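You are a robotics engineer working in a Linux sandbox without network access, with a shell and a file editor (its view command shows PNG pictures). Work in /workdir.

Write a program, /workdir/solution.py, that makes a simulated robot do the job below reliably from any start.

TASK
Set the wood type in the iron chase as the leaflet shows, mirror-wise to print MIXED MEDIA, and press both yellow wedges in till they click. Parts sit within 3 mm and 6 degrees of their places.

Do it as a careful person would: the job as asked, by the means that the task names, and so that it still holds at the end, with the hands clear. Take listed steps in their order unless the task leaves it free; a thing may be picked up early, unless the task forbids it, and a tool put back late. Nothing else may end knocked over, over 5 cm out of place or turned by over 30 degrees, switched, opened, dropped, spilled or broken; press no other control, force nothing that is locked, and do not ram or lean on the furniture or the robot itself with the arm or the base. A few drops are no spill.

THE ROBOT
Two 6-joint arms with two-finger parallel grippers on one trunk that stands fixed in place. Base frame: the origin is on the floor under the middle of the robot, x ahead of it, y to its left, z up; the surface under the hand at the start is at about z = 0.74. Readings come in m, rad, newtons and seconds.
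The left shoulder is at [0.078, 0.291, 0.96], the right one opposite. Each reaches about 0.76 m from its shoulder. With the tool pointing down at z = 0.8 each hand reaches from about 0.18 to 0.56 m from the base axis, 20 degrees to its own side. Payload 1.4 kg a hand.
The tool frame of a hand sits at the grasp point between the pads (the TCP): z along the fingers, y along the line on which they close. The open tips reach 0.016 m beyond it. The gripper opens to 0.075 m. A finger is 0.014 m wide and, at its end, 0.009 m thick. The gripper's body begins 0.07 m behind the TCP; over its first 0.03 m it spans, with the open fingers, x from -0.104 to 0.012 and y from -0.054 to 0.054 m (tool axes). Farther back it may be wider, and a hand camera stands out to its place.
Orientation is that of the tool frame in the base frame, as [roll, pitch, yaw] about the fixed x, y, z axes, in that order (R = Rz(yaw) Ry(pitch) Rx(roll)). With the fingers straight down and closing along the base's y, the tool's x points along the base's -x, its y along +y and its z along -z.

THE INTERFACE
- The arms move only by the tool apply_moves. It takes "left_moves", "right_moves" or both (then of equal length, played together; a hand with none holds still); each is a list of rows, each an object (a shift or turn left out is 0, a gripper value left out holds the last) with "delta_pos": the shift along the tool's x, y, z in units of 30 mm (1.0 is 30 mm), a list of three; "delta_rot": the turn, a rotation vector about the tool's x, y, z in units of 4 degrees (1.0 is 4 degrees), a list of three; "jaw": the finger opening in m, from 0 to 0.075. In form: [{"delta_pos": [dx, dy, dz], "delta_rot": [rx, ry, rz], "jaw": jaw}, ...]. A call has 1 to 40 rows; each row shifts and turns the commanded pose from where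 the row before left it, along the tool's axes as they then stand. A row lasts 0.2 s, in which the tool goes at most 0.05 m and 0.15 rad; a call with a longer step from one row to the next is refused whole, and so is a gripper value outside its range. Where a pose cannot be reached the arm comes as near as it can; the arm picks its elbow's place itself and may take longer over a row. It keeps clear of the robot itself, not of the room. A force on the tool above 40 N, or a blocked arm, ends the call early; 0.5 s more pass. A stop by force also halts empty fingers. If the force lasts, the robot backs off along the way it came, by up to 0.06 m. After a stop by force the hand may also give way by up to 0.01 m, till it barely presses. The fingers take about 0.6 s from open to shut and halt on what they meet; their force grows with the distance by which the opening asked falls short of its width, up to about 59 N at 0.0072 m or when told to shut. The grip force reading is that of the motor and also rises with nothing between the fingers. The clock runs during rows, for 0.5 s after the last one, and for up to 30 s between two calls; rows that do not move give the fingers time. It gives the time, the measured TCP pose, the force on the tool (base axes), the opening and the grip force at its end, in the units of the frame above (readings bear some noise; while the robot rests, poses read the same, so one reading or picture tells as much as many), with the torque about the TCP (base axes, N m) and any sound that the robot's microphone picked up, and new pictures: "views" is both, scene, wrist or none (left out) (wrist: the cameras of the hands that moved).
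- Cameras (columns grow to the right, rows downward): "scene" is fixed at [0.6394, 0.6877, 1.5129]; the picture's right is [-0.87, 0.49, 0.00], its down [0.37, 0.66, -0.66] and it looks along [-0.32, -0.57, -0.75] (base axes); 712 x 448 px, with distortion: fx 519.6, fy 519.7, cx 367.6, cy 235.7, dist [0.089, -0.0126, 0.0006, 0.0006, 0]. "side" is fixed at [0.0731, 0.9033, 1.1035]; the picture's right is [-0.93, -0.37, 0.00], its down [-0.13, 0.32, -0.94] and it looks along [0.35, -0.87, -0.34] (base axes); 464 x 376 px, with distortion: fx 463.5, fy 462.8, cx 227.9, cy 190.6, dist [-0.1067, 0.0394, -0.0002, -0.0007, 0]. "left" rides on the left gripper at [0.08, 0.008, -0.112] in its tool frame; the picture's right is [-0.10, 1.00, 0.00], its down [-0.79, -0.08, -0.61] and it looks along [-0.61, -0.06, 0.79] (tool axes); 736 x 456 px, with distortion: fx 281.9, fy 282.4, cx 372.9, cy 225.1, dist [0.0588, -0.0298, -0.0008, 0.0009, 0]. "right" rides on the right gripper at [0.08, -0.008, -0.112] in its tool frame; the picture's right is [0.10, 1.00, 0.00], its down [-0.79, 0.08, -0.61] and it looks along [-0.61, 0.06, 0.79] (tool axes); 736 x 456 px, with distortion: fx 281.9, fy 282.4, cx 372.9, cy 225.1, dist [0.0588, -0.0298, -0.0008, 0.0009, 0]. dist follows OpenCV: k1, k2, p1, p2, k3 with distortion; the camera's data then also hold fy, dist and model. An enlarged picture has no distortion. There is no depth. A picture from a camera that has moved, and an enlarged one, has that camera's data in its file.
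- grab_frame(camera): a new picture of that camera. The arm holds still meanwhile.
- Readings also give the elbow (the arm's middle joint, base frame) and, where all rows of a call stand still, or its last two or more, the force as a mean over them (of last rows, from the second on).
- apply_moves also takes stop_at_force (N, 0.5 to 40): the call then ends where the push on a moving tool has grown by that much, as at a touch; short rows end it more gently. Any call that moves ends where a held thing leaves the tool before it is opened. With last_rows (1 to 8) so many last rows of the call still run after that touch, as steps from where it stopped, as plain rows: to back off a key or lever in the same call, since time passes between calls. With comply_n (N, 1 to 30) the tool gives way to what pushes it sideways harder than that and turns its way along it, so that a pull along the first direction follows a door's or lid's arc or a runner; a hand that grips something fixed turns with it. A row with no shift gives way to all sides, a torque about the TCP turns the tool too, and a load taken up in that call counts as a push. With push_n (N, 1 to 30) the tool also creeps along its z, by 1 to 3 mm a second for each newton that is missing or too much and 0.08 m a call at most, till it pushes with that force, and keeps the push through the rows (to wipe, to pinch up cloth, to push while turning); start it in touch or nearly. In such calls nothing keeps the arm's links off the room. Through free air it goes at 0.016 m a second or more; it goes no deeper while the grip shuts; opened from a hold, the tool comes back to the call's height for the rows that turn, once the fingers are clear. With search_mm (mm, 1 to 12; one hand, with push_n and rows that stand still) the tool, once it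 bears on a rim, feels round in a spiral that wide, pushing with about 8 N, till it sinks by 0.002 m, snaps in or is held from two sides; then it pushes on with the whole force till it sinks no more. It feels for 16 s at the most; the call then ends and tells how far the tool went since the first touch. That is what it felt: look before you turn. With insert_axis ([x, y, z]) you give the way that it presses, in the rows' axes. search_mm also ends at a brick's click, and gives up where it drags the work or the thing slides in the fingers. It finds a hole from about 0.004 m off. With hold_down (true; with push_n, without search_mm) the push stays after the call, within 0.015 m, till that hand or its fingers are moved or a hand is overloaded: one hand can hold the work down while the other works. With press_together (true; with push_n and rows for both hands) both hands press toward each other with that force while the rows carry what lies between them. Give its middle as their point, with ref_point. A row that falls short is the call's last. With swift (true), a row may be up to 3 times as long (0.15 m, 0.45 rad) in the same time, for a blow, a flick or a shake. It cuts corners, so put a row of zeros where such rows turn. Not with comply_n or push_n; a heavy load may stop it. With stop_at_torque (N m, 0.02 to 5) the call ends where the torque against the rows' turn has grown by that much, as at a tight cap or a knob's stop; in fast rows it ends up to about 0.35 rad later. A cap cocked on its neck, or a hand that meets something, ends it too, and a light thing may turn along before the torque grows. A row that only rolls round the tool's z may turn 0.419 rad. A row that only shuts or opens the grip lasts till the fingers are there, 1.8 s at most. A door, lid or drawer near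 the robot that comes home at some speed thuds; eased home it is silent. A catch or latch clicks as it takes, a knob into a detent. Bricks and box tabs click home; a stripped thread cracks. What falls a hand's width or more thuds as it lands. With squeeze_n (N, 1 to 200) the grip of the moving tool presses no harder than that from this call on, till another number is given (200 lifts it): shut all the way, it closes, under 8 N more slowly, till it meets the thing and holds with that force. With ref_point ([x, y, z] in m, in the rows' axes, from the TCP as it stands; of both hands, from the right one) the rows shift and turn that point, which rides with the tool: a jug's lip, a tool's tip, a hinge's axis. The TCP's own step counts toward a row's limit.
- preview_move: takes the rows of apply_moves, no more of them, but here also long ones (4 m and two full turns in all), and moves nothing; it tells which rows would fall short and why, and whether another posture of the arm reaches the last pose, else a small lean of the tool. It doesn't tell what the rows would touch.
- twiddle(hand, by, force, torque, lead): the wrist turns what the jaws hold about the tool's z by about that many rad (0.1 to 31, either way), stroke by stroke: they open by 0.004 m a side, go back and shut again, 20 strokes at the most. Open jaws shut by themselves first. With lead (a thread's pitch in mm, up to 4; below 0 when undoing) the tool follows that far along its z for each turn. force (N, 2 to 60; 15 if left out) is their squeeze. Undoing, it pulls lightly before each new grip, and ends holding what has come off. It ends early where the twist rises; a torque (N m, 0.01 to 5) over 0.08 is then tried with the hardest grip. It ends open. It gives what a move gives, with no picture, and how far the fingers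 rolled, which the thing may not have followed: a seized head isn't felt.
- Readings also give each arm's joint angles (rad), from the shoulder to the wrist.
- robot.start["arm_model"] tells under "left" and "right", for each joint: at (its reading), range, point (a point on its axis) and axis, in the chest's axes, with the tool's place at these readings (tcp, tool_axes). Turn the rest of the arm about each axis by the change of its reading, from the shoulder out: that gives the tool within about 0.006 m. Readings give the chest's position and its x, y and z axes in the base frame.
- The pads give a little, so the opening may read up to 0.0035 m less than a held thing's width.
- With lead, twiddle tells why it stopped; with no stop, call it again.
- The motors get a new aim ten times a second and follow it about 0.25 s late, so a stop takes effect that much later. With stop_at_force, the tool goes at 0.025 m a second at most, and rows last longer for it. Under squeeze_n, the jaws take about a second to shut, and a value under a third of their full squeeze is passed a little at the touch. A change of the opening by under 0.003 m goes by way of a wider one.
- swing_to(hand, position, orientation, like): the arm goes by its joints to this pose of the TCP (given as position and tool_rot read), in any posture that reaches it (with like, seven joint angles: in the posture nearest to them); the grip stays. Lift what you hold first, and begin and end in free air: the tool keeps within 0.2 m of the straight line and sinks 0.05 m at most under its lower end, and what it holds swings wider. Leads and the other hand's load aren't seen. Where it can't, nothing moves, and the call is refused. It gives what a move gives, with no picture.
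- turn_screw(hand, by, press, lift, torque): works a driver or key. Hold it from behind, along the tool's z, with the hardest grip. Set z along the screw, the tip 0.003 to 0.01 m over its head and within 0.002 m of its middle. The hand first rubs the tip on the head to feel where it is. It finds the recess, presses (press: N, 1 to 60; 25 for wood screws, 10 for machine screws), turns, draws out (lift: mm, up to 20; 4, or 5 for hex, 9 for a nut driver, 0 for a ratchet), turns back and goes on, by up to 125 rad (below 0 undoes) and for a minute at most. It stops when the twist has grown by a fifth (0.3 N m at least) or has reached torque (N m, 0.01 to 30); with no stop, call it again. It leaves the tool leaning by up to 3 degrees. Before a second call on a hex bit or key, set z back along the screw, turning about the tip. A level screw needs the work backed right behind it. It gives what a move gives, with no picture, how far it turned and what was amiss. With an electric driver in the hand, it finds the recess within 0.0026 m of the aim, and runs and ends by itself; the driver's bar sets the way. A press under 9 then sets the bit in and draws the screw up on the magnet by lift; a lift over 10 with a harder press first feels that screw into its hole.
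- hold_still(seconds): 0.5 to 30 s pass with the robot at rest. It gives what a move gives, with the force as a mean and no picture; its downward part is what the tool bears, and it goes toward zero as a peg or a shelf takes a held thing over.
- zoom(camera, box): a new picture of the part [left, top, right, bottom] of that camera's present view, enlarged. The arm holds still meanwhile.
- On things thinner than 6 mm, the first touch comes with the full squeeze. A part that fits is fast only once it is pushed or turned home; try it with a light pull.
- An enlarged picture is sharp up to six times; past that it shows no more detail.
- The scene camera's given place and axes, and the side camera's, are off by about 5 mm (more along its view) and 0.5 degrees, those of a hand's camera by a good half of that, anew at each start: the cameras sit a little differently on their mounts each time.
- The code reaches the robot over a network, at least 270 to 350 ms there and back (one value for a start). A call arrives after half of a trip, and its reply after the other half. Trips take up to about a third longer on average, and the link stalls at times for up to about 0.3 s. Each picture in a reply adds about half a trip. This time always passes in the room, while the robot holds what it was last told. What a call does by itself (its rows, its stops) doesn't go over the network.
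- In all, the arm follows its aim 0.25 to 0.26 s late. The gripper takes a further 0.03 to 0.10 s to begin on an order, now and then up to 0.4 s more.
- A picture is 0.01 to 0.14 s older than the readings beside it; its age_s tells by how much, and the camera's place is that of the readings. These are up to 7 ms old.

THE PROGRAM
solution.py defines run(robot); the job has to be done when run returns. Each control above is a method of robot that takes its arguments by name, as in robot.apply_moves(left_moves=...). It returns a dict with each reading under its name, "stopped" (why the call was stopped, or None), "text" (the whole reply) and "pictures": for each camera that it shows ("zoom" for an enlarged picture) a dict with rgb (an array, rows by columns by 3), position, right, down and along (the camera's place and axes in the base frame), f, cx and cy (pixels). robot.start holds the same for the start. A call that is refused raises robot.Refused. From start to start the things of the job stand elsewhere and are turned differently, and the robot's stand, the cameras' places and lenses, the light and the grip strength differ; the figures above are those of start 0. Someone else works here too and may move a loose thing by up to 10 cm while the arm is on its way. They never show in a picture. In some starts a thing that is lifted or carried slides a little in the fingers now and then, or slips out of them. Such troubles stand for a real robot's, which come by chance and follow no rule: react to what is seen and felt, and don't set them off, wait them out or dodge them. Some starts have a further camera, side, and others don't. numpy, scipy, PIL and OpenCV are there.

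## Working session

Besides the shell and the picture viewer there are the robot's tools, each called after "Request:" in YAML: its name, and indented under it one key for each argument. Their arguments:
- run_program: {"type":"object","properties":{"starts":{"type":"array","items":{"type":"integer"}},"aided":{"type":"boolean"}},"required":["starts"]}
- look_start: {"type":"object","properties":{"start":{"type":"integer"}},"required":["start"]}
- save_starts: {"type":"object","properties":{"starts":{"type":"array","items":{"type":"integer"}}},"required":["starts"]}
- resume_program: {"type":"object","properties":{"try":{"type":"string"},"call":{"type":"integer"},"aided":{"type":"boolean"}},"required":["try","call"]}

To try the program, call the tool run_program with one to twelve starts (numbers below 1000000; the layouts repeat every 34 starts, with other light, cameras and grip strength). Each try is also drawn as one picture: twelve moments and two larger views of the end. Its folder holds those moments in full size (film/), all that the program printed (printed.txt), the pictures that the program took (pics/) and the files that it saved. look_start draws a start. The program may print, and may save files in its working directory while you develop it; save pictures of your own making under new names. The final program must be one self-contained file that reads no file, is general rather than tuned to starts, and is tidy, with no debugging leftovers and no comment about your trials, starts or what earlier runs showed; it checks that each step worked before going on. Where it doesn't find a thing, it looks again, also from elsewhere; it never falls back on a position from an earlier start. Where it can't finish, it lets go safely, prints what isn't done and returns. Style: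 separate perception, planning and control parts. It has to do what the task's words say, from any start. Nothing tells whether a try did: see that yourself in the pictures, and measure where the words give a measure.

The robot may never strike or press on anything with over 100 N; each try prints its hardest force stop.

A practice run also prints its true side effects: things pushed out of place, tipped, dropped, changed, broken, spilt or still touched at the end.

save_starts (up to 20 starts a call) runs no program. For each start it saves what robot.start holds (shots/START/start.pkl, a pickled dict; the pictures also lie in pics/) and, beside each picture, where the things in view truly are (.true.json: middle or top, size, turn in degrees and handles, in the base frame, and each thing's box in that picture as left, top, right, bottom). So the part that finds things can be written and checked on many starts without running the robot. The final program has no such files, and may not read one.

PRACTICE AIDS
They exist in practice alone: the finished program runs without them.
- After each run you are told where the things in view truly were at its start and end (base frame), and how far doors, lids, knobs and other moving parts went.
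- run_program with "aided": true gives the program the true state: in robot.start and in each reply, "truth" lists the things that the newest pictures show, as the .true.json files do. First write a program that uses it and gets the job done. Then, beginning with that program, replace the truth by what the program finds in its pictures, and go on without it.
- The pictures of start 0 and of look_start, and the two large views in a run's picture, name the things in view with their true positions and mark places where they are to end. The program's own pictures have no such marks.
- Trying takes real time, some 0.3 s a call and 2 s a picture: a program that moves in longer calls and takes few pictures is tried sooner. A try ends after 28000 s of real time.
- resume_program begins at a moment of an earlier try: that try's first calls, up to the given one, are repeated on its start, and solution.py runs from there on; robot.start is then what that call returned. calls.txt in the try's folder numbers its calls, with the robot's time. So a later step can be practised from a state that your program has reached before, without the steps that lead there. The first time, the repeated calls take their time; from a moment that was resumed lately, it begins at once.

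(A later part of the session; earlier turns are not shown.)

```bash
cd /workdir; ls; wc -l src/*.py; cat src/a_geometry.py src/b_shapes.py
```

```text
build.py
exp
pics
runs
shots
solution.py
src
start0
truth.py
  101 src/a_geometry.py
  245 src/b_shapes.py
  201 src/c_edges.py
  154 src/d_search.py
  151 src/e_world.py
   81 src/f_kinematics.py
   32 src/g_calibration.py
  211 src/g_planning.py
  129 src/h_arm.py
 1305 total
"""Sets wood type in a chase, mirror-wise, and locks both rows with their wedges.

Lengths are in metres, angles in radians, poses are 4 x 4 matrices.  The frame of the chase and of
each part has its origin under the middle, x along the rows, y toward the top of the letters, z up.
"""
import itertools
from collections import Counter
from dataclasses import dataclass, field

import cv2
import numpy as np
from scipy.optimize import least_squares
from scipy.spatial.transform import Rotation

cv2.setNumThreads(1)

MM = 0.001
DEG = np.pi / 180
X, Y, Z = np.eye(3)


# ======================================================================================
# Geometry
# ======================================================================================

def rotation(vector):
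    return cv2.Rodrigues(np.array(vector, float))[0]


def rotation_vector(matrix):
    return Rotation.from_matrix(matrix[:3, :3]).as_rotvec()


def pose(position=(0, 0, 0), matrix=None):
    result = np.eye(4)
    result[:3, 3] = position
    if matrix is not None:
        result[:3, :3] = matrix
    return result


def shift(x=0.0, y=0.0, z=0.0):
    return pose((x, y, z))


def turn(axis, angle):
    return pose(matrix=rotation(axis * angle))


def inverse(frame):
    return pose(-frame[:3, :3].T @ frame[:3, 3], frame[:3, :3].T)


def apply(frame, points):
    return np.asarray(points) @ frame[:3, :3].T + frame[:3, 3]


def from_twist(twist):
    return pose(twist[:3], rotation(twist[3:]))


def to_twist(frame):
    return np.r_[frame[:3, 3], rotation_vector(frame)]


def heading(frame):
    return np.arctan2(frame[1, 0], frame[0, 0])


def lean(frame):
    return np.arccos(np.clip(frame[2, 2], -1, 1))


def wrap(angle, period=2 * np.pi):
    return (angle + period / 2) % period - period / 2


def unit(vectors):
    vectors = np.asarray(vectors, float)
    return vectors / np.maximum(np.linalg.norm(vectors, axis=-1, keepdims=True), 1e-12)


def distance(a, b):
    """Distance between the origins of two poses, seen from above."""
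    return float(np.linalg.norm(a[:2, 3] - b[:2, 3]))


def raised(frame, height):
    return shift(z=height) @ frame


def about(point, motion):
    """The motion carried out around a point instead of the origin."""
    return pose(point) @ motion @ pose(-np.asarray(point))


def box_distance(box, points):
    """Distance of points from a (pose, low corner, high corner) box; negative inside."""
    frame, low, high = box
    beyond = np.abs((points - frame[:3, 3]) @ frame[:3, :3] - (low + high) / 2) - (high - low) / 2
    return np.linalg.norm(np.maximum(beyond, 0), axis=-1) + np.minimum(beyond.max(-1), 0)


# ======================================================================================
# The things of the job
# ======================================================================================

ANY, BRIGHT, DARK = (0, 0, 0), (0.5, 0.3, 0.2), (-0.7, -0.3, 0)
WOOD, BROWN, RED, BLUE = (1.0, 0, -0.5), (1.3, -1.3, 0), (1, -0.5, 0), (-0.3, 0, 1)
YELLOW, IRON = (0.8, 0.3, -0.8), (0.9, -1.5, 0.9)


class Outline:
    """Points along the edges of a solid, each with the normals of its two faces.

    colour is the way the colour falls from the solid to what lies behind it, crease_colour the way
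    it falls from the first face to the second.  An edge with relief belongs to a raised figure.
    """

    def __init__(self):
        self.rows = []

    def add(self, start, end, first, second, colour, crease_colour=ANY, radius=0.0, relief=0.0,
            trust=1.0, crease_trust=0.4, step=2.0):
        """Adds one edge; its measures are in millimetres."""
        start, end = np.array(start, float), np.array(end, float)
        length = np.linalg.norm(end - start)
        margin = min(0.4 * length, 0.7 + radius)
        count = max(1, round((length - 2 * margin) / step))
        for place in margin + (np.arange(count) + 0.5) / count * (length - 2 * margin):
            point = start + (end - start) * place / length
            self.rows.append([*point * MM, *(end - start) / length, *unit(first), *unit(second), *colour,
                              *crease_colour, radius * MM, relief * MM, trust, crease_trust])

    def add_prism(self, profile, low, high, axes=np.eye(3), **look):
        """A convex profile, counter-clockwise in the first two axes, drawn out along the third."""
        corners = np.c_[profile, np.zeros(len(profile))] @ axes
        up = axes[2]
        normals = unit(np.cross(np.roll(corners, -1, 0) - corners, up))
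        for i, (a, b) in enumerate(zip(corners, np.roll(corners, -1, 0))):
            self.add(a + high * up, b + high * up, up, normals[i], **look)
            self.add(a + low * up, b + low * up, -up, normals[i], **look)
            self.add(a + low * up, a + high * up, normals[i - 1], normals[i], **look)

    def add_figure(self, polygon, top, relief, colour, **look):
        """A raised figure; its polygon runs counter-clockwise, that of a hole clockwise."""
        corners = np.c_[polygon, np.full(len(polygon), top)]
        for a, b in zip(corners, np.roll(corners, -1, 0)):
            self.add(a, b, Z, np.cross(b - a, Z), colour, relief=relief, **look)

    def finish(self):
        table = np.array(self.rows)
        self.point, self.tangent, self.first, self.second, self.colour, self.crease_colour = \
            np.split(table[:, :18], 6, axis=1)
        self.radius, self.relief, self.trust, self.crease_trust = table[:, 18:].T
        return self


def rectangle(width, depth, y=0.0):
    return [(width / 2, y - depth / 2), (width / 2, y + depth / 2),
            (-width / 2, y + depth / 2), (-width / 2, y - depth / 2)]


def with_mirror_image(half):
    """Completes a polygon from its half at x >= 0, given upward."""
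    return half + [(-x, y) for x, y in reversed(half) if x]


def with_lower_half(half):
    """Completes a polygon from its half at y >= 0, given from right to left."""
    return half + [(x, -y) for x, y in reversed(half) if y]


def half_ellipse(x, width, height):
    return [(x - width * np.sin(angle), height * np.cos(angle)) for angle in np.linspace(0, np.pi, 9)]


@dataclass(eq=False)
class Kind:
    """A kind of part: its body's size, its edges, and the turn after which it looks the same."""
    name: str
    size: np.ndarray
    outline: Outline
    period: float

    def box(self, frame, margin=0.0):
        return frame, self.size * (-0.5, -0.5, 0) - margin, self.size * (0.5, 0.5, 1) + margin

    def rests(self):
        """Its poses over the origin when it stands upright, lies on a side or an end, or on its head."""
        turns = [np.eye(4), turn(Y, np.pi / 2), turn(X, np.pi / 2), turn(Y, np.pi)]
        if self.period > 4:
            turns += [turn(Y, -np.pi / 2), turn(X, -np.pi / 2)]
        return [shift(z=np.abs(way[2, :3]) @ self.size / 2) @ way @ shift(z=-self.size[2] / 2) for way in turns]


def block(name, width, figure, period=360, ink=DARK):
    outline, letter = Outline(), ink is DARK
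    outline.add_prism(rectangle(width, 40), 0, 21, colour=WOOD if letter else ANY, radius=1.2,
                      trust=0.5, crease_trust=0.15)
    for polygon in figure:
        outline.add_figure(polygon, 23, 2 if letter else 0.2, ink, step=1.5)
    return Kind(name, np.array([width, 40, 21]) * MM, outline.finish(), period * DEG)


def wedge():
    outline = Outline()
    outline.add_prism([(5.3, 0), (8, 7.2), (8, 21), (-8, 21), (-8, 7.2), (-5.3, 0)], -19, 19,
                      np.array([X, Z, -Y]), colour=YELLOW, crease_trust=0.6, step=1.5)
    return Kind("yellow wedge", np.array([16, 38, 21]) * MM, outline.finish(), np.pi)


def spacing_bar():
    outline = Outline()
    outline.add_prism(rectangle(186, 18), 0, 13, colour=BROWN, crease_colour=BRIGHT, radius=0.5, step=3)
    return Kind("spacing bar", np.array([186, 18, 13]) * MM, outline.finish(), np.pi)


def chase():
    outline = Outline()
    for (width, depth), facing, colour, trust in ((220, 131.1), 1, IRON, 0.6), ((188.85, 100.2), -1, BRIGHT, 0.3):
        corners = np.c_[rectangle(width, depth), np.full(4, 16)]
        for a, b in zip(corners, np.roll(corners, -1, 0)):
            outline.add(a, b, Z, facing * np.cross(b - a, Z), colour, BRIGHT, trust=trust, crease_trust=1, step=4)
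    outline.add_figure(rectangle(60, 11, -58.15), 17.3, 0.01, RED)
    return Kind("iron chase", np.array([220, 131.1, 16]) * MM, outline.finish(), 2 * np.pi)


LETTER_M = block("letter M", 36, [with_mirror_image(
    [(0, -13.15), (9.87, 3.85), (9.87, -17.56), (15.72, -17.56), (15.72, 17.56), (11.02, 17.56), (0, -1.36)])])
LETTER_X = block("letter X", 30, [with_mirror_image(
    [(0, -5.31), (8.22, -17.68), (10.78, -17.68), (13.04, -16.17), (13.04, -14.44), (3.5, 0),
     (13.04, 14.44), (13.04, 16.17), (10.78, 17.68), (8.22, 17.68), (0, 5.31)])], 180)
LETTER_D = block("letter D", 28, [[(11.76, -17.64), (11.76, 17.64)] + half_ellipse(0.54, 12.21, 17.64),
                                  ([(5.88, -11.82), (5.88, 11.82)] + half_ellipse(1.27, 6.98, 11.82))[::-1]])
LETTER_A = block("letter A", 33, [with_mirror_image(
    [(0, -9.68), (6.19, -9.68), (9.24, -17.61), (12.16, -17.61), (14.49, -16.52), (14.49, -15.08), (2.01, 17.61)]),
    [(0, 6.61), (3.95, -3.82), (-3.95, -3.82)]])
LETTER_E = block("letter E", 25, [with_lower_half(
    [(10.21, 17.67), (-10.21, 17.67), (-10.21, 11.86), (4.31, 11.86), (4.31, 2.92), (-6.57, 2.92)])])
LETTER_I = block("letter I", 17, [rectangle(5.86, 35.28)], 180)
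DIAMOND = block("red diamond", 34, [[(13.58, 0), (0, 17.14), (-13.58, 0), (0, -17.14)],
                                    [(5.54, 0), (0, -7.04), (-5.54, 0), (0, 7.04)]], 180, RED)
STAR = block("blue star", 31, [[(radius * np.cos(i * np.pi / 8), radius * np.sin(i * np.pi / 8))
                                for i, radius in enumerate((13.76, 6.54) * 8)]], 180, BLUE)
WEDGE, BAR, CHASE = wedge(), spacing_bar(), chase()

MAT_TOP, MAT_THICKNESS = 0.746, 6 * MM
BED_HALF, BED_FLOOR, RED_MARK = np.array([94.4, 50.1]) * MM, 4.5 * MM, shift(y=-58.15 * MM)
FAR_ROW = (LETTER_M, LETTER_I, LETTER_X, LETTER_E, LETTER_D, DIAMOND)
NEAR_ROW = (STAR, LETTER_M, LETTER_E, LETTER_D, LETTER_I, LETTER_A)
SMALL_KINDS = tuple(dict.fromkeys(FAR_ROW + NEAR_ROW + (WEDGE,)))


@dataclass(eq=False)
class Place:
    """Where a part belongs in the chase when all is pushed up into the far right corner."""
    kind: Kind
    frame: np.ndarray
    row: str


def row_places(kinds, row, far_side):
    end, places = BED_HALF[0], []
    for kind in kinds:
        width, depth, _ = kind.size
        places.append(Place(kind, shift(end - width / 2, far_side - depth / 2, BED_FLOOR), row))
        end -= width
    return places


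def leaflet_order():
    """The far row, the bar, the near row, then the wedges; each row fills from its right end."""
    far = row_places(FAR_ROW + (WEDGE,), "far", BED_HALF[1])
    bar = row_places((BAR,), "middle", BED_HALF[1] - 40 * MM)
    near = row_places(NEAR_ROW + (WEDGE,), "near", BED_HALF[1] - 58 * MM)
    return far[:-1] + bar + near[:-1] + far[-1:] + near[-1:]


PLACES = leaflet_order()
NEEDED = Counter(place.kind for place in PLACES)


def chase_boxes(frame):
    """The chase's floor and its four walls."""
    (x, y), (outer_x, outer_y, top) = BED_HALF, CHASE.size * (0.5, 0.5, 1)
    corners = [((-x, -y, 0), (x, y, BED_FLOOR)),
               ((x, -outer_y, 0), (outer_x, outer_y, top)), ((-outer_x, -outer_y, 0), (-x, outer_y, top)),
               ((-x, y, 0), (x, outer_y, top)), ((-x, -outer_y, 0), (x, -y, top))]
    return [(frame, np.array(low), np.array(high)) for low, high in corners]


# ======================================================================================
# The hand
# ======================================================================================

SIDES = {"left": 1, "right": -1}
FINGERTIP = np.array([0.8, 0, 15.6]) * MM
WIDEST = 0.075
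FAR_POINTS = 33


def nominal_mount(side):
    sign = SIDES[side]
    axes = np.array([[-0.098 * sign, 0.9952, 0], [-0.7878, -0.0773 * sign, -0.6112],
                     [-0.6083, -0.0598 * sign, 0.7913]]).T
    return pose((0.08, 0.008 * sign, -0.1112), Rotation.from_matrix(axes).as_matrix())


def on_finger(points, gap, sign):
    """Tool coordinates of points that are given in millimetres from one finger's pad."""
    return (np.array(points) * MM + (0, gap / 2, 0)) * (1, sign, 1)


def finger_outline(gap):
    outline, black = Outline(), (-0.3, -0.45, -0.25)
    outer = [(6.75, 2.06, 15.7), (6.9, 6.9, -12.23), (7.21, 18.14, -40)]
    inner = [(6.12, -0.12, 15.53), (-4.38, -0.26, 15.47), (-17.71, -0.3, 0), (-40.11, 1.24, -25)]
    for sign, (line, facing) in itertools.product((1, -1), ((outer, Y), (inner, -Y))):
        corners = on_finger(line, gap, sign) / MM
        for a, b in zip(corners, corners[1:]):
            outline.add(a, b, X, sign * facing, black, relief=0.001, step=1)
    return outline.finish()


def hand_hulls(gap):
    """Corners of convex pieces that together fill the fingers and the gripper's body."""
    tip = [(x, y, 15.6) for x in (6.5, -4.4) for y in (0, 2.1)]
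    middle = [(x, y, -12.2) for x in (7, -28.5) for y in (0, 7)]
    knee = [(x, y, -40) for x in (7.3, -56) for y in (0, 18.2)]
    root = [(x, y, -70) for x in (9, -92) for y in (0, 27)]
    pieces = [on_finger(piece, gap, sign) for sign in (1, -1)
              for piece in (tip + middle, middle + knee, knee + root)]
    return pieces + [np.array(list(itertools.product((12, -104), (-54, 54), (-70, -100)))) * MM]


def hand_points(gap):
    """Points spread over the outside of the fingers, the gripper's body and the camera."""
    finger = []
    for z in (15.6, 12.5, 9.5, 6.5, 3, -3, -12, -25, -40, -55):
        back, thickness = -4.4 - 0.88 * (15.6 - z), np.interp(-z, (-15.6, 12.2, 40, 70), (2.1, 6.9, 18.1, 27))
        finger += [(6.7, 0, z), (6.7, thickness, z), (back, 0, z), (back, thickness / 2, z)]
    body = list(itertools.product((12, -27, -65, -104), (-54, -18, 18, 54), (-70,)))
    body += list(itertools.product((12, -104), (-54, 54), (-100,))) + [(-75, 0, -190), (-75, 0, -140)]
    camera = list(itertools.product((60, 85, 110), (-30, 0, 30), (-95,))) + [(39, -20, -85), (39, 20, -85)]
    return np.vstack([on_finger(finger, gap, 1), on_finger(finger, gap, -1), np.array(body + camera) * MM])
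```

```bash
cd /workdir; cat src/c_edges.py src/d_search.py
```

```text
# ======================================================================================
# Perception: fitting the edges of a known shape to a picture
# ======================================================================================

class Picture:
    """A picture with its lens, the camera's pose, and a mask of what the hand hides."""

    def __init__(self, data):
        self.rgb = cv2.GaussianBlur(np.asarray(data["rgb"], np.float32), (0, 0), 0.7)
        self.focal = np.array([data["f"], data.get("fy", data["f"])], float)
        self.centre = np.array([data["cx"], data["cy"]], float)
        self.dist = np.array(data.get("dist", np.zeros(5)), float)
        axes = np.array([data["right"], data["down"], data["along"]], float).T
        self.camera = pose(data["position"], Rotation.from_matrix(axes).as_matrix())
        self.hidden = np.zeros(self.rgb.shape[:2], np.uint8)
        self.slopes = {}

    def project(self, points):
        local = (points - self.camera[:3, 3]) @ self.camera[:3, :3]
        flat = local[..., :2] / np.maximum(local[..., 2:], 1e-3)
        if self.dist.any():
            k1, k2, p1, p2, k3 = self.dist
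            x, y = flat[..., 0], flat[..., 1]
            r2 = np.minimum(x * x + y * y, 2.6)
            radial = 1 + r2 * (k1 + r2 * (k2 + r2 * k3))
            flat = np.stack([x * radial + 2 * p1 * x * y + p2 * (r2 + 2 * x * x),
                             y * radial + 2 * p2 * x * y + p1 * (r2 + 2 * y * y)], -1)
        return flat * self.focal + self.centre

    def point_at(self, pixel, height):
        """Where the ray through a pixel meets a level plane."""
        lens = np.array([[self.focal[0], 0, self.centre[0]], [0, self.focal[1], self.centre[1]], [0, 0, 1]])
        flat = cv2.undistortPoints(np.array([[pixel]], float), lens, self.dist)[0, 0]
        ray = self.camera[:3, :3] @ np.r_[flat, 1]
        return self.camera[:3, 3] + ray * (height - self.camera[2, 3]) / min(ray[2], -1e-3)

    def detail(self, point):
        """Pixels to a millimetre at a point."""
        return self.focal[0] * MM / max((point - self.camera[:3, 3]) @ self.camera[:3, 2], 0.02)

    def hide(self, hulls, margin=2):
        for corners in hulls:
            pixels = np.clip(self.project(corners), -4000, 4000).round().astype(np.int32)
            cv2.fillConvexPoly(self.hidden, cv2.convexHull(pixels), 1)
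        self.hidden = cv2.dilate(self.hidden, np.ones((2 * margin + 1,) * 2, np.uint8))

    def shows(self, pixels, border=3):
        height, width = self.hidden.shape
        u, v = pixels[..., 0], pixels[..., 1]
        inside = (u >= border) & (u < width - 1 - border) & (v >= border) & (v < height - 1 - border)
        rows = np.clip(v + 0.5, 0, height - 1).astype(int)
        columns = np.clip(u + 0.5, 0, width - 1).astype(int)
        return inside & (self.hidden[rows, columns] == 0)

    def sample(self, pixels):
        pixels = pixels.astype(np.float32)
        return cv2.remap(self.rgb, pixels[..., 0], pixels[..., 1], cv2.INTER_LINEAR,
                         borderMode=cv2.BORDER_REPLICATE)

    def colour_falls(self, shrink):
        """How the colours fall to the right and downward in the shrunk picture, for their brightness."""
        if shrink not in self.slopes:
            small = cv2.GaussianBlur(self.rgb, (0, 0), 1.1 * shrink)[::shrink, ::shrink]
            falls = np.dstack([cv2.Sobel(small, -1, 1, 0, ksize=1), cv2.Sobel(small, -1, 0, 1, ksize=1)])
            weight = (1.0 - self.hidden[::shrink, ::shrink]) / (small.mean(-1) + 25)
            self.slopes[shrink] = (-falls * weight[..., None]).astype(np.float32)
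        return self.slopes[shrink]


@dataclass
class Edges:
    """The edge points of a shape that a camera can see, and their share of all that face it."""
    index: np.ndarray
    point: np.ndarray
    pixel: np.ndarray
    across: np.ndarray
    colour: np.ndarray
    trust: np.ndarray
    share: float


def behind_boxes(points, eye, boxes):
    """Which points are hidden from the eye by one of the (pose, low corner, high corner) boxes."""
    hidden = np.zeros(len(points), bool)
    for frame, low, high in boxes:
        into = inverse(frame)
        start, ray = apply(into, points), (eye - points) @ into[:3, :3].T + 1e-12
        near, far = (low - start) / ray, (high - start) / ray
        enter, leave = np.minimum(near, far).max(1), np.maximum(near, far).min(1)
        hidden |= (leave > np.maximum(enter, 0)) & (enter < 1)
    return hidden


def visible_edges(picture, outline, frame, blockers=()):
    """The edges of an outline at the given pose that neither the hand nor one of the boxes hides."""
    eye = picture.camera[:3, 3]
    ray = unit(apply(inverse(frame), eye) - outline.point)
    first, second = (ray * outline.first).sum(1), (ray * outline.second).sum(1)
    raised = outline.relief > 0
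    crease = (first > 0) & (second > 0) & ~raised
    seen = np.where(crease, np.minimum(first, second) > 0.12, np.maximum(first, second) > 0)
    seen = np.where(raised, first > 0.15, seen)
    sharpness = (outline.first * outline.second).sum(1, keepdims=True)
    leaving = np.where(first[:, None] > 0, outline.second - sharpness * outline.first,
                       outline.first - sharpness * outline.second)
    side = unit(np.cross(outline.tangent, ray))
    side *= np.sign((side * leaving).sum(1, keepdims=True))
    between = outline.first + outline.second
    point = outline.point + outline.radius[:, None] * (np.where(crease[:, None], unit(between), side) - between)
    point = point - (outline.relief * (second > 0))[:, None] * outline.first
    placed = apply(frame, point)
    pixel = picture.project(placed)
    trust = np.where(crease, outline.crease_trust, outline.trust)
    whole = trust[seen].sum()
    seen &= picture.shows(pixel)
    if len(blockers):
        seen[seen] = ~behind_boxes(placed[seen], eye, blockers)
    point, pixel, placed = point[seen], pixel[seen], placed[seen]
    along = unit(picture.project(placed + 0.2 * MM * outline.tangent[seen] @ frame[:3, :3].T) - pixel)
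    across = along[:, ::-1] * (1, -1)
    outside = picture.project(placed + 0.2 * MM * side[seen] @ frame[:3, :3].T) - pixel
    across *= np.sign((across * outside).sum(1, keepdims=True))
    colour = np.where(crease[:, None], outline.crease_colour, outline.colour)[seen]
    return Edges(np.flatnonzero(seen), point, pixel, across, colour, trust[seen], trust[seen].sum() / max(whole, 1))


def edge_strength(fall, level, colour):
    """How well a fall of colour across an edge suits the expected one; no colour means any change."""
    expected = (fall * colour).sum(-1)
    anything = 0.6 * np.sqrt((fall * fall).mean(-1))
    return np.where(np.abs(colour).sum(-1) > 0, expected, anything) / (level + 25)


def find_edges(picture, edges, reach):
    """Looks across each edge point for the real edge: its offset in pixels and its strength, 0 to 1."""
    half = int(np.ceil(2 * reach)) + 2
    steps = np.arange(-half, half + 1.0)
    line = edges.pixel[:, None] + steps[:, None] * edges.across[:, None]
    along = edges.across[:, None, ::-1] * (1, -1)
    profile = (picture.sample(line - along) + picture.sample(line) + picture.sample(line + along)) / 3
    level = (profile[:, :-2] + profile[:, 2:]).mean(-1) / 2
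    fall = profile[:, :-2] - profile[:, 2:]
    steps = steps[1:-1]
    raw = edge_strength(fall, 75.0, edges.colour[:, None])
    strength = np.maximum(raw, 0) * 100 / (level + 25)
    strength = strength / (strength + 0.12)
    peak = (raw[:, 1:-1] >= raw[:, :-2]) & (raw[:, 1:-1] > raw[:, 2:]) & picture.shows(line[:, 2:-2], 0)
    merit = peak * strength[:, 1:-1] ** 2 * np.exp(-0.5 * (steps[1:-1] / reach) ** 2)
    best, rows = merit.argmax(1) + 1, np.arange(len(merit))
    before, here, after = raw[rows, best - 1], raw[rows, best], raw[rows, best + 1]
    fraction = np.clip(0.5 * (after - before) / np.maximum(2 * here - before - after, 1e-9), -0.5, 0.5)
    return steps[best] + fraction, strength[rows, best] * (merit.max(1) > 0)


def edge_slopes(picture, edges, frame):
    """Pixels by which each edge point moves across itself for each part of a twist of the shape."""
    placed = apply(frame, edges.point)
    gradient = np.stack([((picture.project(placed + 1e-5 * axis) - edges.pixel) * edges.across).sum(1) / 1e-5
                         for axis in (X, Y, Z)], 1) @ frame[:3, :3]
    return np.c_[gradient, np.cross(edges.point, gradient)]


def stiffness(shifts, angles):
    """Information matrix of a pose that is known within these millimetres and degrees."""
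    spread = np.r_[np.broadcast_to(shifts, 3) * MM, np.broadcast_to(angles, 3) * DEG]
    return np.diag(spread ** -2.0)


@dataclass
class Fit:
    """A fitted pose, how well the visible edges agree with it (0 to 1), and what share of them is visible."""
    frame: np.ndarray
    score: float = 0.0
    share: float = 0.0
    covariance: np.ndarray = field(default_factory=lambda: np.eye(6))

    def spread(self):
        """The largest uncertainty of the place, in metres."""
        return float(np.sqrt(np.linalg.eigvalsh(self.covariance[:3, :3])[-1]))


def fit_outline(picture, outline, start, prior, belief, blockers=(), reaches=(5, 4, 3, 3, 2, 2, 1.5, 1.2, 1.2)):
    """Moves an outline from start onto its edges; belief says how firmly it is tied to the prior pose."""
    frame, information = start, belief
    for reach in reaches:
        edges = visible_edges(picture, outline, frame, blockers)
        if len(edges.point) < 12:
            return Fit(start)
        offset, strength = find_edges(picture, edges, reach)
        slopes = edge_slopes(picture, edges, frame)
        base = edges.trust * strength ** 2 / (0.8 * reach) ** 2
        away, twist = to_twist(inverse(prior) @ frame), np.zeros(6)
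        for width in (1.5 * reach, reach, 0.6 * reach, 0.5 * reach):
            weight = base / (1 + ((offset - slopes @ twist) / width) ** 2) ** 2
            information = slopes.T @ (weight[:, None] * slopes) + belief
            twist = np.linalg.solve(information, slopes.T @ (weight * offset) - belief @ away)
        frame = frame @ from_twist(twist)
    agreement = np.minimum(strength / 0.6, 1) * np.exp(-0.5 * ((offset - slopes @ twist) / 0.8) ** 2)
    return Fit(frame, float(np.average(agreement, weights=edges.trust)), edges.share, np.linalg.inv(information))


# ======================================================================================
# Perception: searching a picture
# ======================================================================================

CELL = 2.5 * MM
MAP_CORNER, MAP_SHAPE = np.array([0.10, -0.72]), (304, 576)
MAP_POINTS = MAP_CORNER + CELL * np.moveaxis(np.indices(MAP_SHAPE), 0, -1)
CLOSE_FIT, WIDE_FIT = (3, 2, 2, 1.5, 1.2, 1.2), (7, 5, 4, 3, 3, 2, 2, 1.5, 1.2, 1.2)


def overhead(picture, height):
    """The colours of a level plane on the map's grid, and the cells that the picture shows."""
    points = np.dstack([MAP_POINTS, np.full(MAP_SHAPE, height)])
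    pixels = picture.project(points)
    steep = unit(picture.camera[:3, 3] - points)[..., 2] > 0.35
    return picture.sample(pixels), picture.shows(pixels) & steep


def peaks(response, spacing, least):
    """Cells where the response is highest within the spacing, the strongest first."""
    size = int(spacing / CELL) * 2 + 1
    cells = np.argwhere((response >= cv2.dilate(response, np.ones((size, size)))) & (response > least))
    return sorted(map(tuple, cells), key=lambda cell: -response[cell])


def lumps(picture, region):
    """Points of the region where the colours are as busy as on a small part, the busiest first."""
    colours, seen = overhead(picture, MAT_TOP + 20 * MM)
    if not (seen & region).any():
        return []
    red, green, blue = np.moveaxis(colours, -1, 0)
    busy = np.max([np.abs(channel - cv2.GaussianBlur(channel, (0, 0), 4 * MM / CELL))
                   for channel in (red, 1.5 * blue - 0.75 * red, 1.5 * (green - blue))], 0)
    total, weight = (cv2.GaussianBlur((image * seen).astype(np.float32), (0, 0), 12 * MM / CELL) for image in (busy, 1))
    response = total / (weight + 0.05) / (np.median(colours[seen]) + 20) * (seen & region)
    return [MAP_POINTS[cell] for cell in peaks(response.astype(np.float32), 16 * MM, 0.11)]


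def strips(picture, region, length, width, height):
    """Poses of the three most marked reddish strips of this size in the region."""
    colours, seen = overhead(picture, MAT_TOP + height)
    redness = ((colours[..., 0] - colours[..., 1]) / (colours.sum(-1) + 30) * seen).astype(np.float32)
    side, across = max(MAP_SHAPE), round((width + 8 * MM) / CELL)
    best, best_angle = np.zeros(MAP_SHAPE, np.float32), np.zeros(MAP_SHAPE)
    for angle in range(0, 180, 5):
        spin = cv2.getRotationMatrix2D((MAP_SHAPE[1] / 2, MAP_SHAPE[0] / 2), angle, 1)
        spin[1, 2] += (side - MAP_SHAPE[0]) / 2
        turned = cv2.blur(cv2.warpAffine(redness, spin, (side, side)), (3, int(width / CELL) - 1))
        ridge = turned - np.maximum(np.roll(turned, across, 0), np.roll(turned, -across, 0))
        ridge = cv2.blur(np.sqrt(np.maximum(ridge - 0.02, 0)), (int(length / CELL), 1))
        ridge = cv2.warpAffine(ridge, spin, MAP_SHAPE[::-1], flags=cv2.WARP_INVERSE_MAP | cv2.INTER_LINEAR)
        best_angle[ridge > best] = 90 - angle
        best = np.maximum(best, ridge)
    return [shift(*MAP_POINTS[cell], MAT_TOP) @ turn(Z, best_angle[cell] * DEG)
            for cell in peaks((best * region).astype(np.float32), 0.04, 0.15)[:3]]


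def slide(picture, outline, frame, radius, blockers=()):
    """The level shift of an outline, within about the radius, that suits the picture best, and how well."""
    edges = visible_edges(picture, outline, frame, blockers)
    if edges.share < 0.25:
        return 0.0, frame
    detail = picture.detail(frame[:3, 3])
    shrink = max(1, round(1.2 * detail))
    falls, reach = picture.colour_falls(shrink), int(radius / MM * detail / shrink) + 1
    some = slice(None, None, max(1, len(edges.trust) // 60))
    columns, rows = np.round(edges.pixel[some] / shrink).astype(int).T[:, :, None] + np.arange(-reach, reach + 1)
    windows = falls[np.clip(rows, 0, falls.shape[0] - 1)[:, :, None], np.clip(columns, 0, falls.shape[1] - 1)[:, None]]
    plain = ~edges.colour[some].any(1)
    colour = np.where(plain[:, None], 0.2, edges.colour[some])
    weights = (edges.across[some, :, None] * colour[:, None]).reshape(-1, 6, 1).astype(np.float32)
    strength = (windows.reshape(len(weights), -1, 6) @ weights)[..., 0]
    strength[plain] = np.abs(strength[plain])
    total = edges.trust[some] @ (strength / (np.abs(strength) + 0.12)) / edges.trust[some].sum()
    offset = (np.array(divmod(total.argmax(), 2 * reach + 1))[::-1] - reach) * shrink
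    middle = apply(frame, edges.point.mean(0))
    moved = picture.point_at(picture.project(middle) + offset, middle[2]) - middle
    return float(total.max()), pose(moved) @ frame


def fit_kind(picture, kind, frame, belief, blockers=(), reaches=WIDE_FIT):
    """Fits a kind's outline; a wedge, whose edges any block could lend, must also be yellow."""
    fit = fit_outline(picture, kind.outline, frame, frame, belief, blockers, reaches)
    if kind is WEDGE:
        inside = apply(fit.frame, [(0, y * MM, 12 * MM) for y in (-10, -5, 0, 5, 10)]) + 7 * MM * Z
        _, green, blue = picture.sample(picture.project(inside)[None])[0].T
        fit.score *= np.sum(green - blue > np.maximum(0.34 * (green + blue), 70)) >= 2
    return fit


def best_fit(picture, guesses, radius, belief, blockers=(), keep=3):
    """The best of several (kind, pose) guesses: all are slid into place, the most promising are fitted."""
    slid = sorted(((*slide(picture, kind.outline, frame, radius, blockers), kind) for kind, frame in guesses),
                  key=lambda entry: -entry[0])
    fits = [(kind, fit_kind(picture, kind, frame, belief, blockers)) for _, frame, kind in slid[:keep]]
    return max(fits, key=lambda entry: entry[1].score, default=(None, Fit(np.eye(4))))


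def refit(picture, kind, frame, radius, belief, blockers=(), swing=0.0):
    """Finds a thing again near where it was, turned by up to the swing."""
    turns = np.arange(-(swing // (5 * DEG)), swing // (5 * DEG) + 1) * 5 * DEG
    guesses = [(kind, pose(frame[:3, 3], rotation(Z * angle) @ frame[:3, :3])) for angle in turns]
    return best_fit(picture, guesses, radius, belief, blockers, keep=2)[1]


def try_leaning(picture, kind, fit, blockers=()):
    """Fits a part once more from several leans, since it may rest on an edge."""
    top = shift(z=kind.size[2])
    for axis in (X, -X, Y, -Y):
        start = pose(apply(fit.frame, top[:3, 3]), rotation(axis * 12 * DEG) @ fit.frame[:3, :3]) @ inverse(top)
        other = fit_kind(picture, kind, start, stiffness(6, 8), blockers)
        fit = other if other.score > fit.score else fit
    return fit


def is_yellow(picture, point):
    around = np.c_[point + np.reshape(np.indices((7, 7)).T - 3, (-1, 2)) * 3 * MM, np.full(49, MAT_TOP + 15 * MM)]
    _, green, blue = picture.sample(picture.project(around)[None])[0].T
    return np.mean(green - blue > np.maximum(0.34 * (green + blue), 70)) > 0.15


def identify(picture, point, kinds, blockers=()):
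    """Which of the kinds lies near the point, and how."""
    yellow = is_yellow(picture, point)
    guesses = [(kind, shift(*point, MAT_TOP - MM) @ turn(Z, angle) @ rest)
               for kind in kinds if (kind is WEDGE) == yellow
               for rest in (kind.rests() if kind is WEDGE else [np.eye(4)])
               for angle in np.arange(0, (kind.period if rest[2, 2] > 0.9 else 2 * np.pi) - 0.01, 15 * DEG)]
    kind, fit = best_fit(picture, guesses, 14 * MM, stiffness(6, 6), blockers, keep=4)
    return kind, try_leaning(picture, kind, fit, blockers) if 0.45 < fit.score < 0.8 else fit


def find_chase(picture, region):
    marks = strips(picture, region, 0.06, 0.011, 0.017)
    guesses = [(CHASE, mark @ turn(Z, angle * DEG) @ inverse(RED_MARK))
               for mark in marks for angle in (-4, 0, 4, 176, 180, 184)]
    return best_fit(picture, guesses, 14 * MM, stiffness(20, 4))[1]


def find_bar(picture, region, blockers=()):
    guesses = [(BAR, strip @ shift(along) @ turn(Z, angle * DEG))
               for strip in strips(picture, region, 0.186, 0.018, 0.010)
               for along in (-0.025, 0, 0.025) for angle in (-2, 0, 2)]
    return best_fit(picture, guesses, 14 * MM, stiffness(6, (5, 3, 5)), blockers)[1]


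def find_mount(data, side, gap):
    """Where the camera sits on the hand, from the fingers' edges in its picture."""
    picture = Picture(data)
    picture.camera = nominal_mount(side)
    fit = fit_outline(picture, finger_outline(gap), np.eye(4), np.eye(4), stiffness(2.7, 0.3), reaches=WIDE_FIT)
    return Fit(inverse(fit.frame) @ picture.camera, fit.score)
```

```bash
cd /workdir; cat src/e_world.py src/f_kinematics.py src/g_calibration.py
```

```text
# ======================================================================================
# Perception: the table and what lies on it
# ======================================================================================

EVERYWHERE = np.ones(MAP_SHAPE, bool)
LEAFLET_SLOPE, SURE = 58 * DEG, 0.72


def share_of_views(views, test):
    """For each cell of the map, the share of the views showing it in which its colour passes the test."""
    passed = sum((test(*np.moveaxis(colours, -1, 0)) & seen).astype(float) for colours, seen in views)
    return passed / np.maximum(sum(seen.astype(float) for _, seen in views), 1)


class Table:
    """The mat, with its x axis toward the leaflet, and the leaflet's leaning stand as a box."""

    def __init__(self, pictures):
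        views = [overhead(picture, MAT_TOP) for picture in pictures]
        self.green = share_of_views(views, lambda r, g, b: (g > 1.1 * r + 3) & (g > b))
        mask = cv2.morphologyEx((self.green > 0.4).astype(np.uint8), cv2.MORPH_OPEN, np.ones((5, 5)))
        _, labels, stats, _ = cv2.connectedComponentsWithStats(cv2.dilate(mask, np.ones((15, 15))))
        cells = MAP_POINTS[(labels == 1 + stats[1:, cv2.CC_STAT_AREA].argmax()) & (mask > 0)]
        middle, size, angle = cv2.minAreaRect(cells.astype(np.float32))
        self.mat = shift(*middle, MAT_TOP) @ turn(Z, wrap(angle * DEG, np.pi / 2))
        self.half = np.sort(size) / 2
        ahead, aside = np.moveaxis((MAP_POINTS - middle) @ self.mat[:2, :2], -1, 0)
        white = share_of_views(views, lambda r, g, b: (b > 0.76 * r) & (r > 130) & (g < 1.1 * r)) > 0.4
        white = cv2.morphologyEx(white.astype(np.uint8), cv2.MORPH_OPEN, np.ones((5, 5))) > 0
        white &= (np.abs(ahead - self.half[0] - 0.04) < 0.06) & (np.abs(aside) < self.half[1])
        foot, left, right = self.half[0], self.half[1], -self.half[1]
        if white.sum() > 200:
            foot = np.percentile(ahead[white], 2)
            right, left = np.percentile(aside[white & (ahead < foot + 0.03)], (0.5, 99.5)) + (-0.02, 0.02)
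        self.stand = (self.mat @ shift(foot) @ turn(Y, -LEAFLET_SLOPE),
                      np.array([-0.02, right, -0.3]), np.array([0.34, left, 0]))
        behind = (ahead > foot + 5 * MM) & (aside > right - 0.06) & (aside < left + 0.06)
        self.region = (np.abs(ahead) < self.half[0] + 0.11) & (np.abs(aside) < self.half[1] + 0.11) & ~behind

    def inset(self, points):
        """How far points lie inside the mat's edge."""
        return (self.half - np.abs(apply(inverse(self.mat), points)[..., :2])).min(-1)


@dataclass(eq=False)
class Part:
    """A part, where it was last seen and how well, and the place in the chase that it has taken."""
    kind: Kind
    frame: np.ndarray
    quality: float = 0.0
    place: Place = None

    def middle(self):
        return apply(self.frame, self.kind.size * (0, 0, 0.5))

    def box(self, margin=0.0):
        return self.kind.box(self.frame, margin)

    def stance(self):
        """The frame under the part that is turned as the part is, but for quarter turns that bring z up."""
        up = np.abs(self.frame[2, :3]).argmax()
        z_axis = np.eye(3)[up] * np.sign(self.frame[2, up])
        y_axis = X if up == 1 else Y
        way = pose(matrix=np.c_[np.cross(y_axis, z_axis), y_axis, z_axis])
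        size = np.abs(way[:3, :3]).T @ self.kind.size
        return shift(z=self.kind.size[2] / 2) @ way @ shift(z=-size[2] / 2), size


def view_quality(picture, point):
    """Pixels to a millimetre on a level face at the point, in the direction where they are fewest."""
    return picture.detail(point) * max(unit(picture.camera[:3, 3] - point)[2], 0)


class World:
    """All that is known about the things on the table."""

    def __init__(self, table, chase):
        self.table, self.chase, self.parts = table, chase, []

    def missing(self):
        return NEEDED - Counter(part.kind for part in self.parts)

    def holder(self, place):
        return next((part for part in self.parts if part.place is place), None)

    def blockers(self, but=None):
        """Boxes that may hide edges from a camera."""
        walls = [(frame, low + 0.7 * MM, high - 0.7 * MM) for frame, low, high in chase_boxes(self.chase)[1:]]
        return walls + [part.box(-0.7 * MM) for part in self.parts if part is not but]

    def obstacles(self, but=None):
        """Boxes that the hand has to keep clear of; set type counts as deeper, so that no finger rubs along it."""
        return chase_boxes(self.chase) + [
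            part.box(np.array([0, 3 * MM, 0]) if part.place and part.kind is not BAR else 0.0)
            for part in self.parts if part is not but]

    def track_chase(self, picture, held=None):
        """Corrects the chase's pose, and with it that of the parts inside; False if it is not there."""
        blockers = [part.box(-0.7 * MM) for part in self.parts if part is held or part.place]
        fit = refit(picture, CHASE, self.chase, 12 * MM, stiffness(5, 1.2), blockers)
        if fit.score < SURE:
            fit = find_chase(picture, self.table.region)
        if fit.score < SURE or fit.share < 0.15:
            return False
        for part in self.parts:
            if part is not held and (part.place or box_distance(CHASE.box(self.chase), part.middle()) < 0):
                part.frame = fit.frame @ inverse(self.chase) @ part.frame
        self.chase = fit.frame
        return True

    def measure(self, picture, part):
        """Fits a part afresh near its known pose."""
        blockers = self.blockers(part)
        if part.place:
            return refit(picture, part.kind, part.frame, 4 * MM, stiffness(3, 3), blockers)
        fit = refit(picture, part.kind, part.frame, 16 * MM, stiffness(6, 4), blockers, swing=6 * DEG)
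        return try_leaning(picture, part.kind, fit, blockers) if 0.4 < fit.score < 0.8 else fit

    def review(self, picture, parts):
        """Measures those of the parts that are in view, forgets any that has gone, and lists the ones seen."""
        seen = []
        for part in list(parts):
            quality = view_quality(picture, part.middle())
            share = visible_edges(picture, part.kind.outline, part.frame, self.blockers(part)).share
            if quality < min(0.8 * part.quality, 0.7) or share < 0.35:
                continue
            fit = self.measure(picture, part)
            if fit.score > 0.65 and fit.share > 0.3:
                part.frame, part.quality = fit.frame, quality
                seen.append(part)
            elif quality > 0.7 and share > 0.6:
                self.parts.remove(part)
        return seen

    def scan(self, picture):
        """Looks for the missing parts wherever the picture shows something that is not yet known."""
        if BAR in self.missing():
            self.admit(picture, BAR, find_bar(picture, self.table.region, self.blockers()))
        for point in lumps(picture, self.table.region):
            spot, wanted = np.r_[point, MAT_TOP + 10 * MM], [kind for kind in self.missing() if kind is not BAR]
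            known = any(box_distance(part.box(), spot) < 8 * MM for part in self.parts)
            if wanted and not known and view_quality(picture, spot) > 0.45:
                self.admit(picture, *identify(picture, point, wanted, self.blockers()))

    def admit(self, picture, kind, fit):
        if fit.score > SURE and fit.share > 0.55:
            part = Part(kind, fit.frame, view_quality(picture, fit.frame[:3, 3]))
            if all(box_distance(other.box(), part.middle()) > 0 for other in self.parts):
                self.parts.append(part)


# ======================================================================================
# Planning: the arm's kinematics
# ======================================================================================

SHOULDER_AXIS, SHOULDER_OUT, SHOULDER_HEIGHT = (0.06, 0.30), 0.02, 0.96
UPPER_ARM, FOREARM, FOREARM_BEND = 0.264, np.hypot(0.245, 0.06), np.arctan2(0.06, 0.245)
WRIST_LINK, WRIST_TO_TOOL = 0.074, np.array([0.044, 0.0, 0.1663])
PITCH_LIMIT, ROLL_LIMIT = 1.515, 2.04
JOINT_DOUBT = np.array([1.0, 1.5, 1.5, 2.0, 2.0, 2.0]) * DEG
DOWN = np.diag([-1.0, 1.0, -1.0, 1.0])


def shoulder(side):
    return np.array([SHOULDER_AXIS[0], SIDES[side] * SHOULDER_AXIS[1], SHOULDER_HEIGHT])


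def forward(side, joints):
    """Tool pose for the joints: swivel, shoulder, elbow, and the wrist's pitch, yaw and roll."""
    swivel, upper, elbow, pitch, yaw, roll = joints
    lower, tilt = upper + elbow - FOREARM_BEND, upper + elbow + pitch - np.pi
    out = SHOULDER_OUT + UPPER_ARM * np.sin(upper) + FOREARM * np.sin(lower) - WRIST_LINK * np.sin(tilt)
    up = UPPER_ARM * np.cos(upper) + FOREARM * np.cos(lower) - WRIST_LINK * np.cos(tilt)
    return (pose(shoulder(side)) @ turn(Z, swivel) @ shift(out, 0, up) @ turn(Y, tilt) @ turn(X, yaw)
            @ turn(Z, roll) @ DOWN @ pose(WRIST_TO_TOOL))


def solve(side, tools):
    """Joints for one tool pose or a stack of them, and by how much the arm could stretch further."""
    axes = tools[..., :3, :3]
    wrist = tools[..., :3, 3] - axes @ WRIST_TO_TOOL - shoulder(side)
    swivel = np.arctan2(wrist[..., 1], wrist[..., 0])
    cos, sin = np.cos(swivel)[..., None], np.sin(swivel)[..., None]
    outward = cos * axes[..., 0, :] + sin * axes[..., 1, :]
    sideways = cos * axes[..., 1, :] - sin * axes[..., 0, :]
    tilt = np.arctan2(-outward[..., 2], -axes[..., 2, 2])
    yaw = np.arcsin(np.clip(sideways[..., 2], -1, 1))
    roll = np.arctan2(-sideways[..., 0], sideways[..., 1])
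    out = np.hypot(wrist[..., 0], wrist[..., 1]) - SHOULDER_OUT + WRIST_LINK * np.sin(tilt)
    up = wrist[..., 2] + WRIST_LINK * np.cos(tilt)
    span = np.hypot(out, up)
    bend = np.arccos(np.clip((span ** 2 - UPPER_ARM ** 2 - FOREARM ** 2) / (2 * UPPER_ARM * FOREARM), -1, 1))
    upper = np.arctan2(out, up) - np.arctan2(FOREARM * np.sin(bend), UPPER_ARM + FOREARM * np.cos(bend))
    elbow = bend + FOREARM_BEND
    joints = np.stack([swivel, upper, elbow, tilt + np.pi - upper - elbow, yaw, roll], -1)
    return joints, UPPER_ARM + FOREARM - span


def jacobian(side, joints):
    """Shift and turn of the tool, in the base's axes, for each joint."""
    tool, columns = forward(side, joints), []
    for nudge in np.eye(6) * 1e-5:
        columns.append(difference(forward(side, joints + nudge), tool) / 1e-5)
    return np.array(columns).T


def difference(frame, other):
    """Shift and turn, in the base's axes, that lead from the other pose to this one."""
    return np.r_[frame[:3, 3] - other[:3, 3], rotation_vector(frame[:3, :3] @ other[:3, :3].T)]


def displaced(frame, change):
    return pose(frame[:3, 3] + change[:3], rotation(change[3:]) @ frame[:3, :3])


def upright(x, y, z, yaw=0.0, pitch=0.0):
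    """The tool pointing down with the camera toward -x, then pitched toward +x and turned by yaw."""
    return shift(x, y, z) @ turn(Z, yaw) @ turn(Y, -pitch) @ DOWN


def between(side, start, end, pace):
    """Poses that lead evenly by the joints from start to end, with the height changing evenly too."""
    first, last = solve(side, start)[0], solve(side, end)[0]
    sweep = jacobian(side, (first + last) / 2) @ (last - first)
    count = int(np.ceil(max(np.linalg.norm(sweep[:3]) / pace, np.linalg.norm(sweep[3:]) / min(0.11, 7 * pace), 1)))
    tools = []
    for part in np.arange(1, count + 1) / count:
        tools.append(forward(side, first + part * (last - first)))
        tools[-1][2, 3] = start[2, 3] + part * (end[2, 3] - start[2, 3])
    return tools


# ======================================================================================
# Perception: what the joints' readings are off by
# ======================================================================================

@dataclass
class Sighting:
    """The chase as a hand's camera saw it: the joints' readings, and the chase in the tool's frame."""
    side: str
    joints: np.ndarray
    chase: np.ndarray
    covariance: np.ndarray


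def calibrate(sightings):
    """Offsets of each arm's joints, and the chase's pose, with which all sightings agree on a level chase."""
    first = forward(sightings[0].side, sightings[0].joints) @ sightings[0].chase
    slack = np.linalg.inv(stiffness(2.0, 0.3))
    scales = [np.linalg.inv(np.linalg.cholesky(0.1 * seen.covariance + slack)) for seen in sightings]

    def unpack(values):
        return dict(zip(SIDES, values[:12].reshape(2, 6))), shift(*values[12:15]) @ turn(Z, values[15])

    def errors(values):
        offsets, frame = unpack(values)
        misses = [scale @ to_twist(inverse(forward(seen.side, seen.joints + offsets[seen.side]) @ seen.chase) @ frame)
                  for seen, scale in zip(sightings, scales)]
        return np.concatenate(misses + [values[:12] / np.tile(JOINT_DOUBT, 2), [(values[14] - MAT_TOP) / (1.5 * MM)]])

    return unpack(least_squares(errors, np.r_[np.zeros(12), first[:3, 3], heading(first)],
                                loss="soft_l1", f_scale=2.5, x_scale=0.01).x)
```

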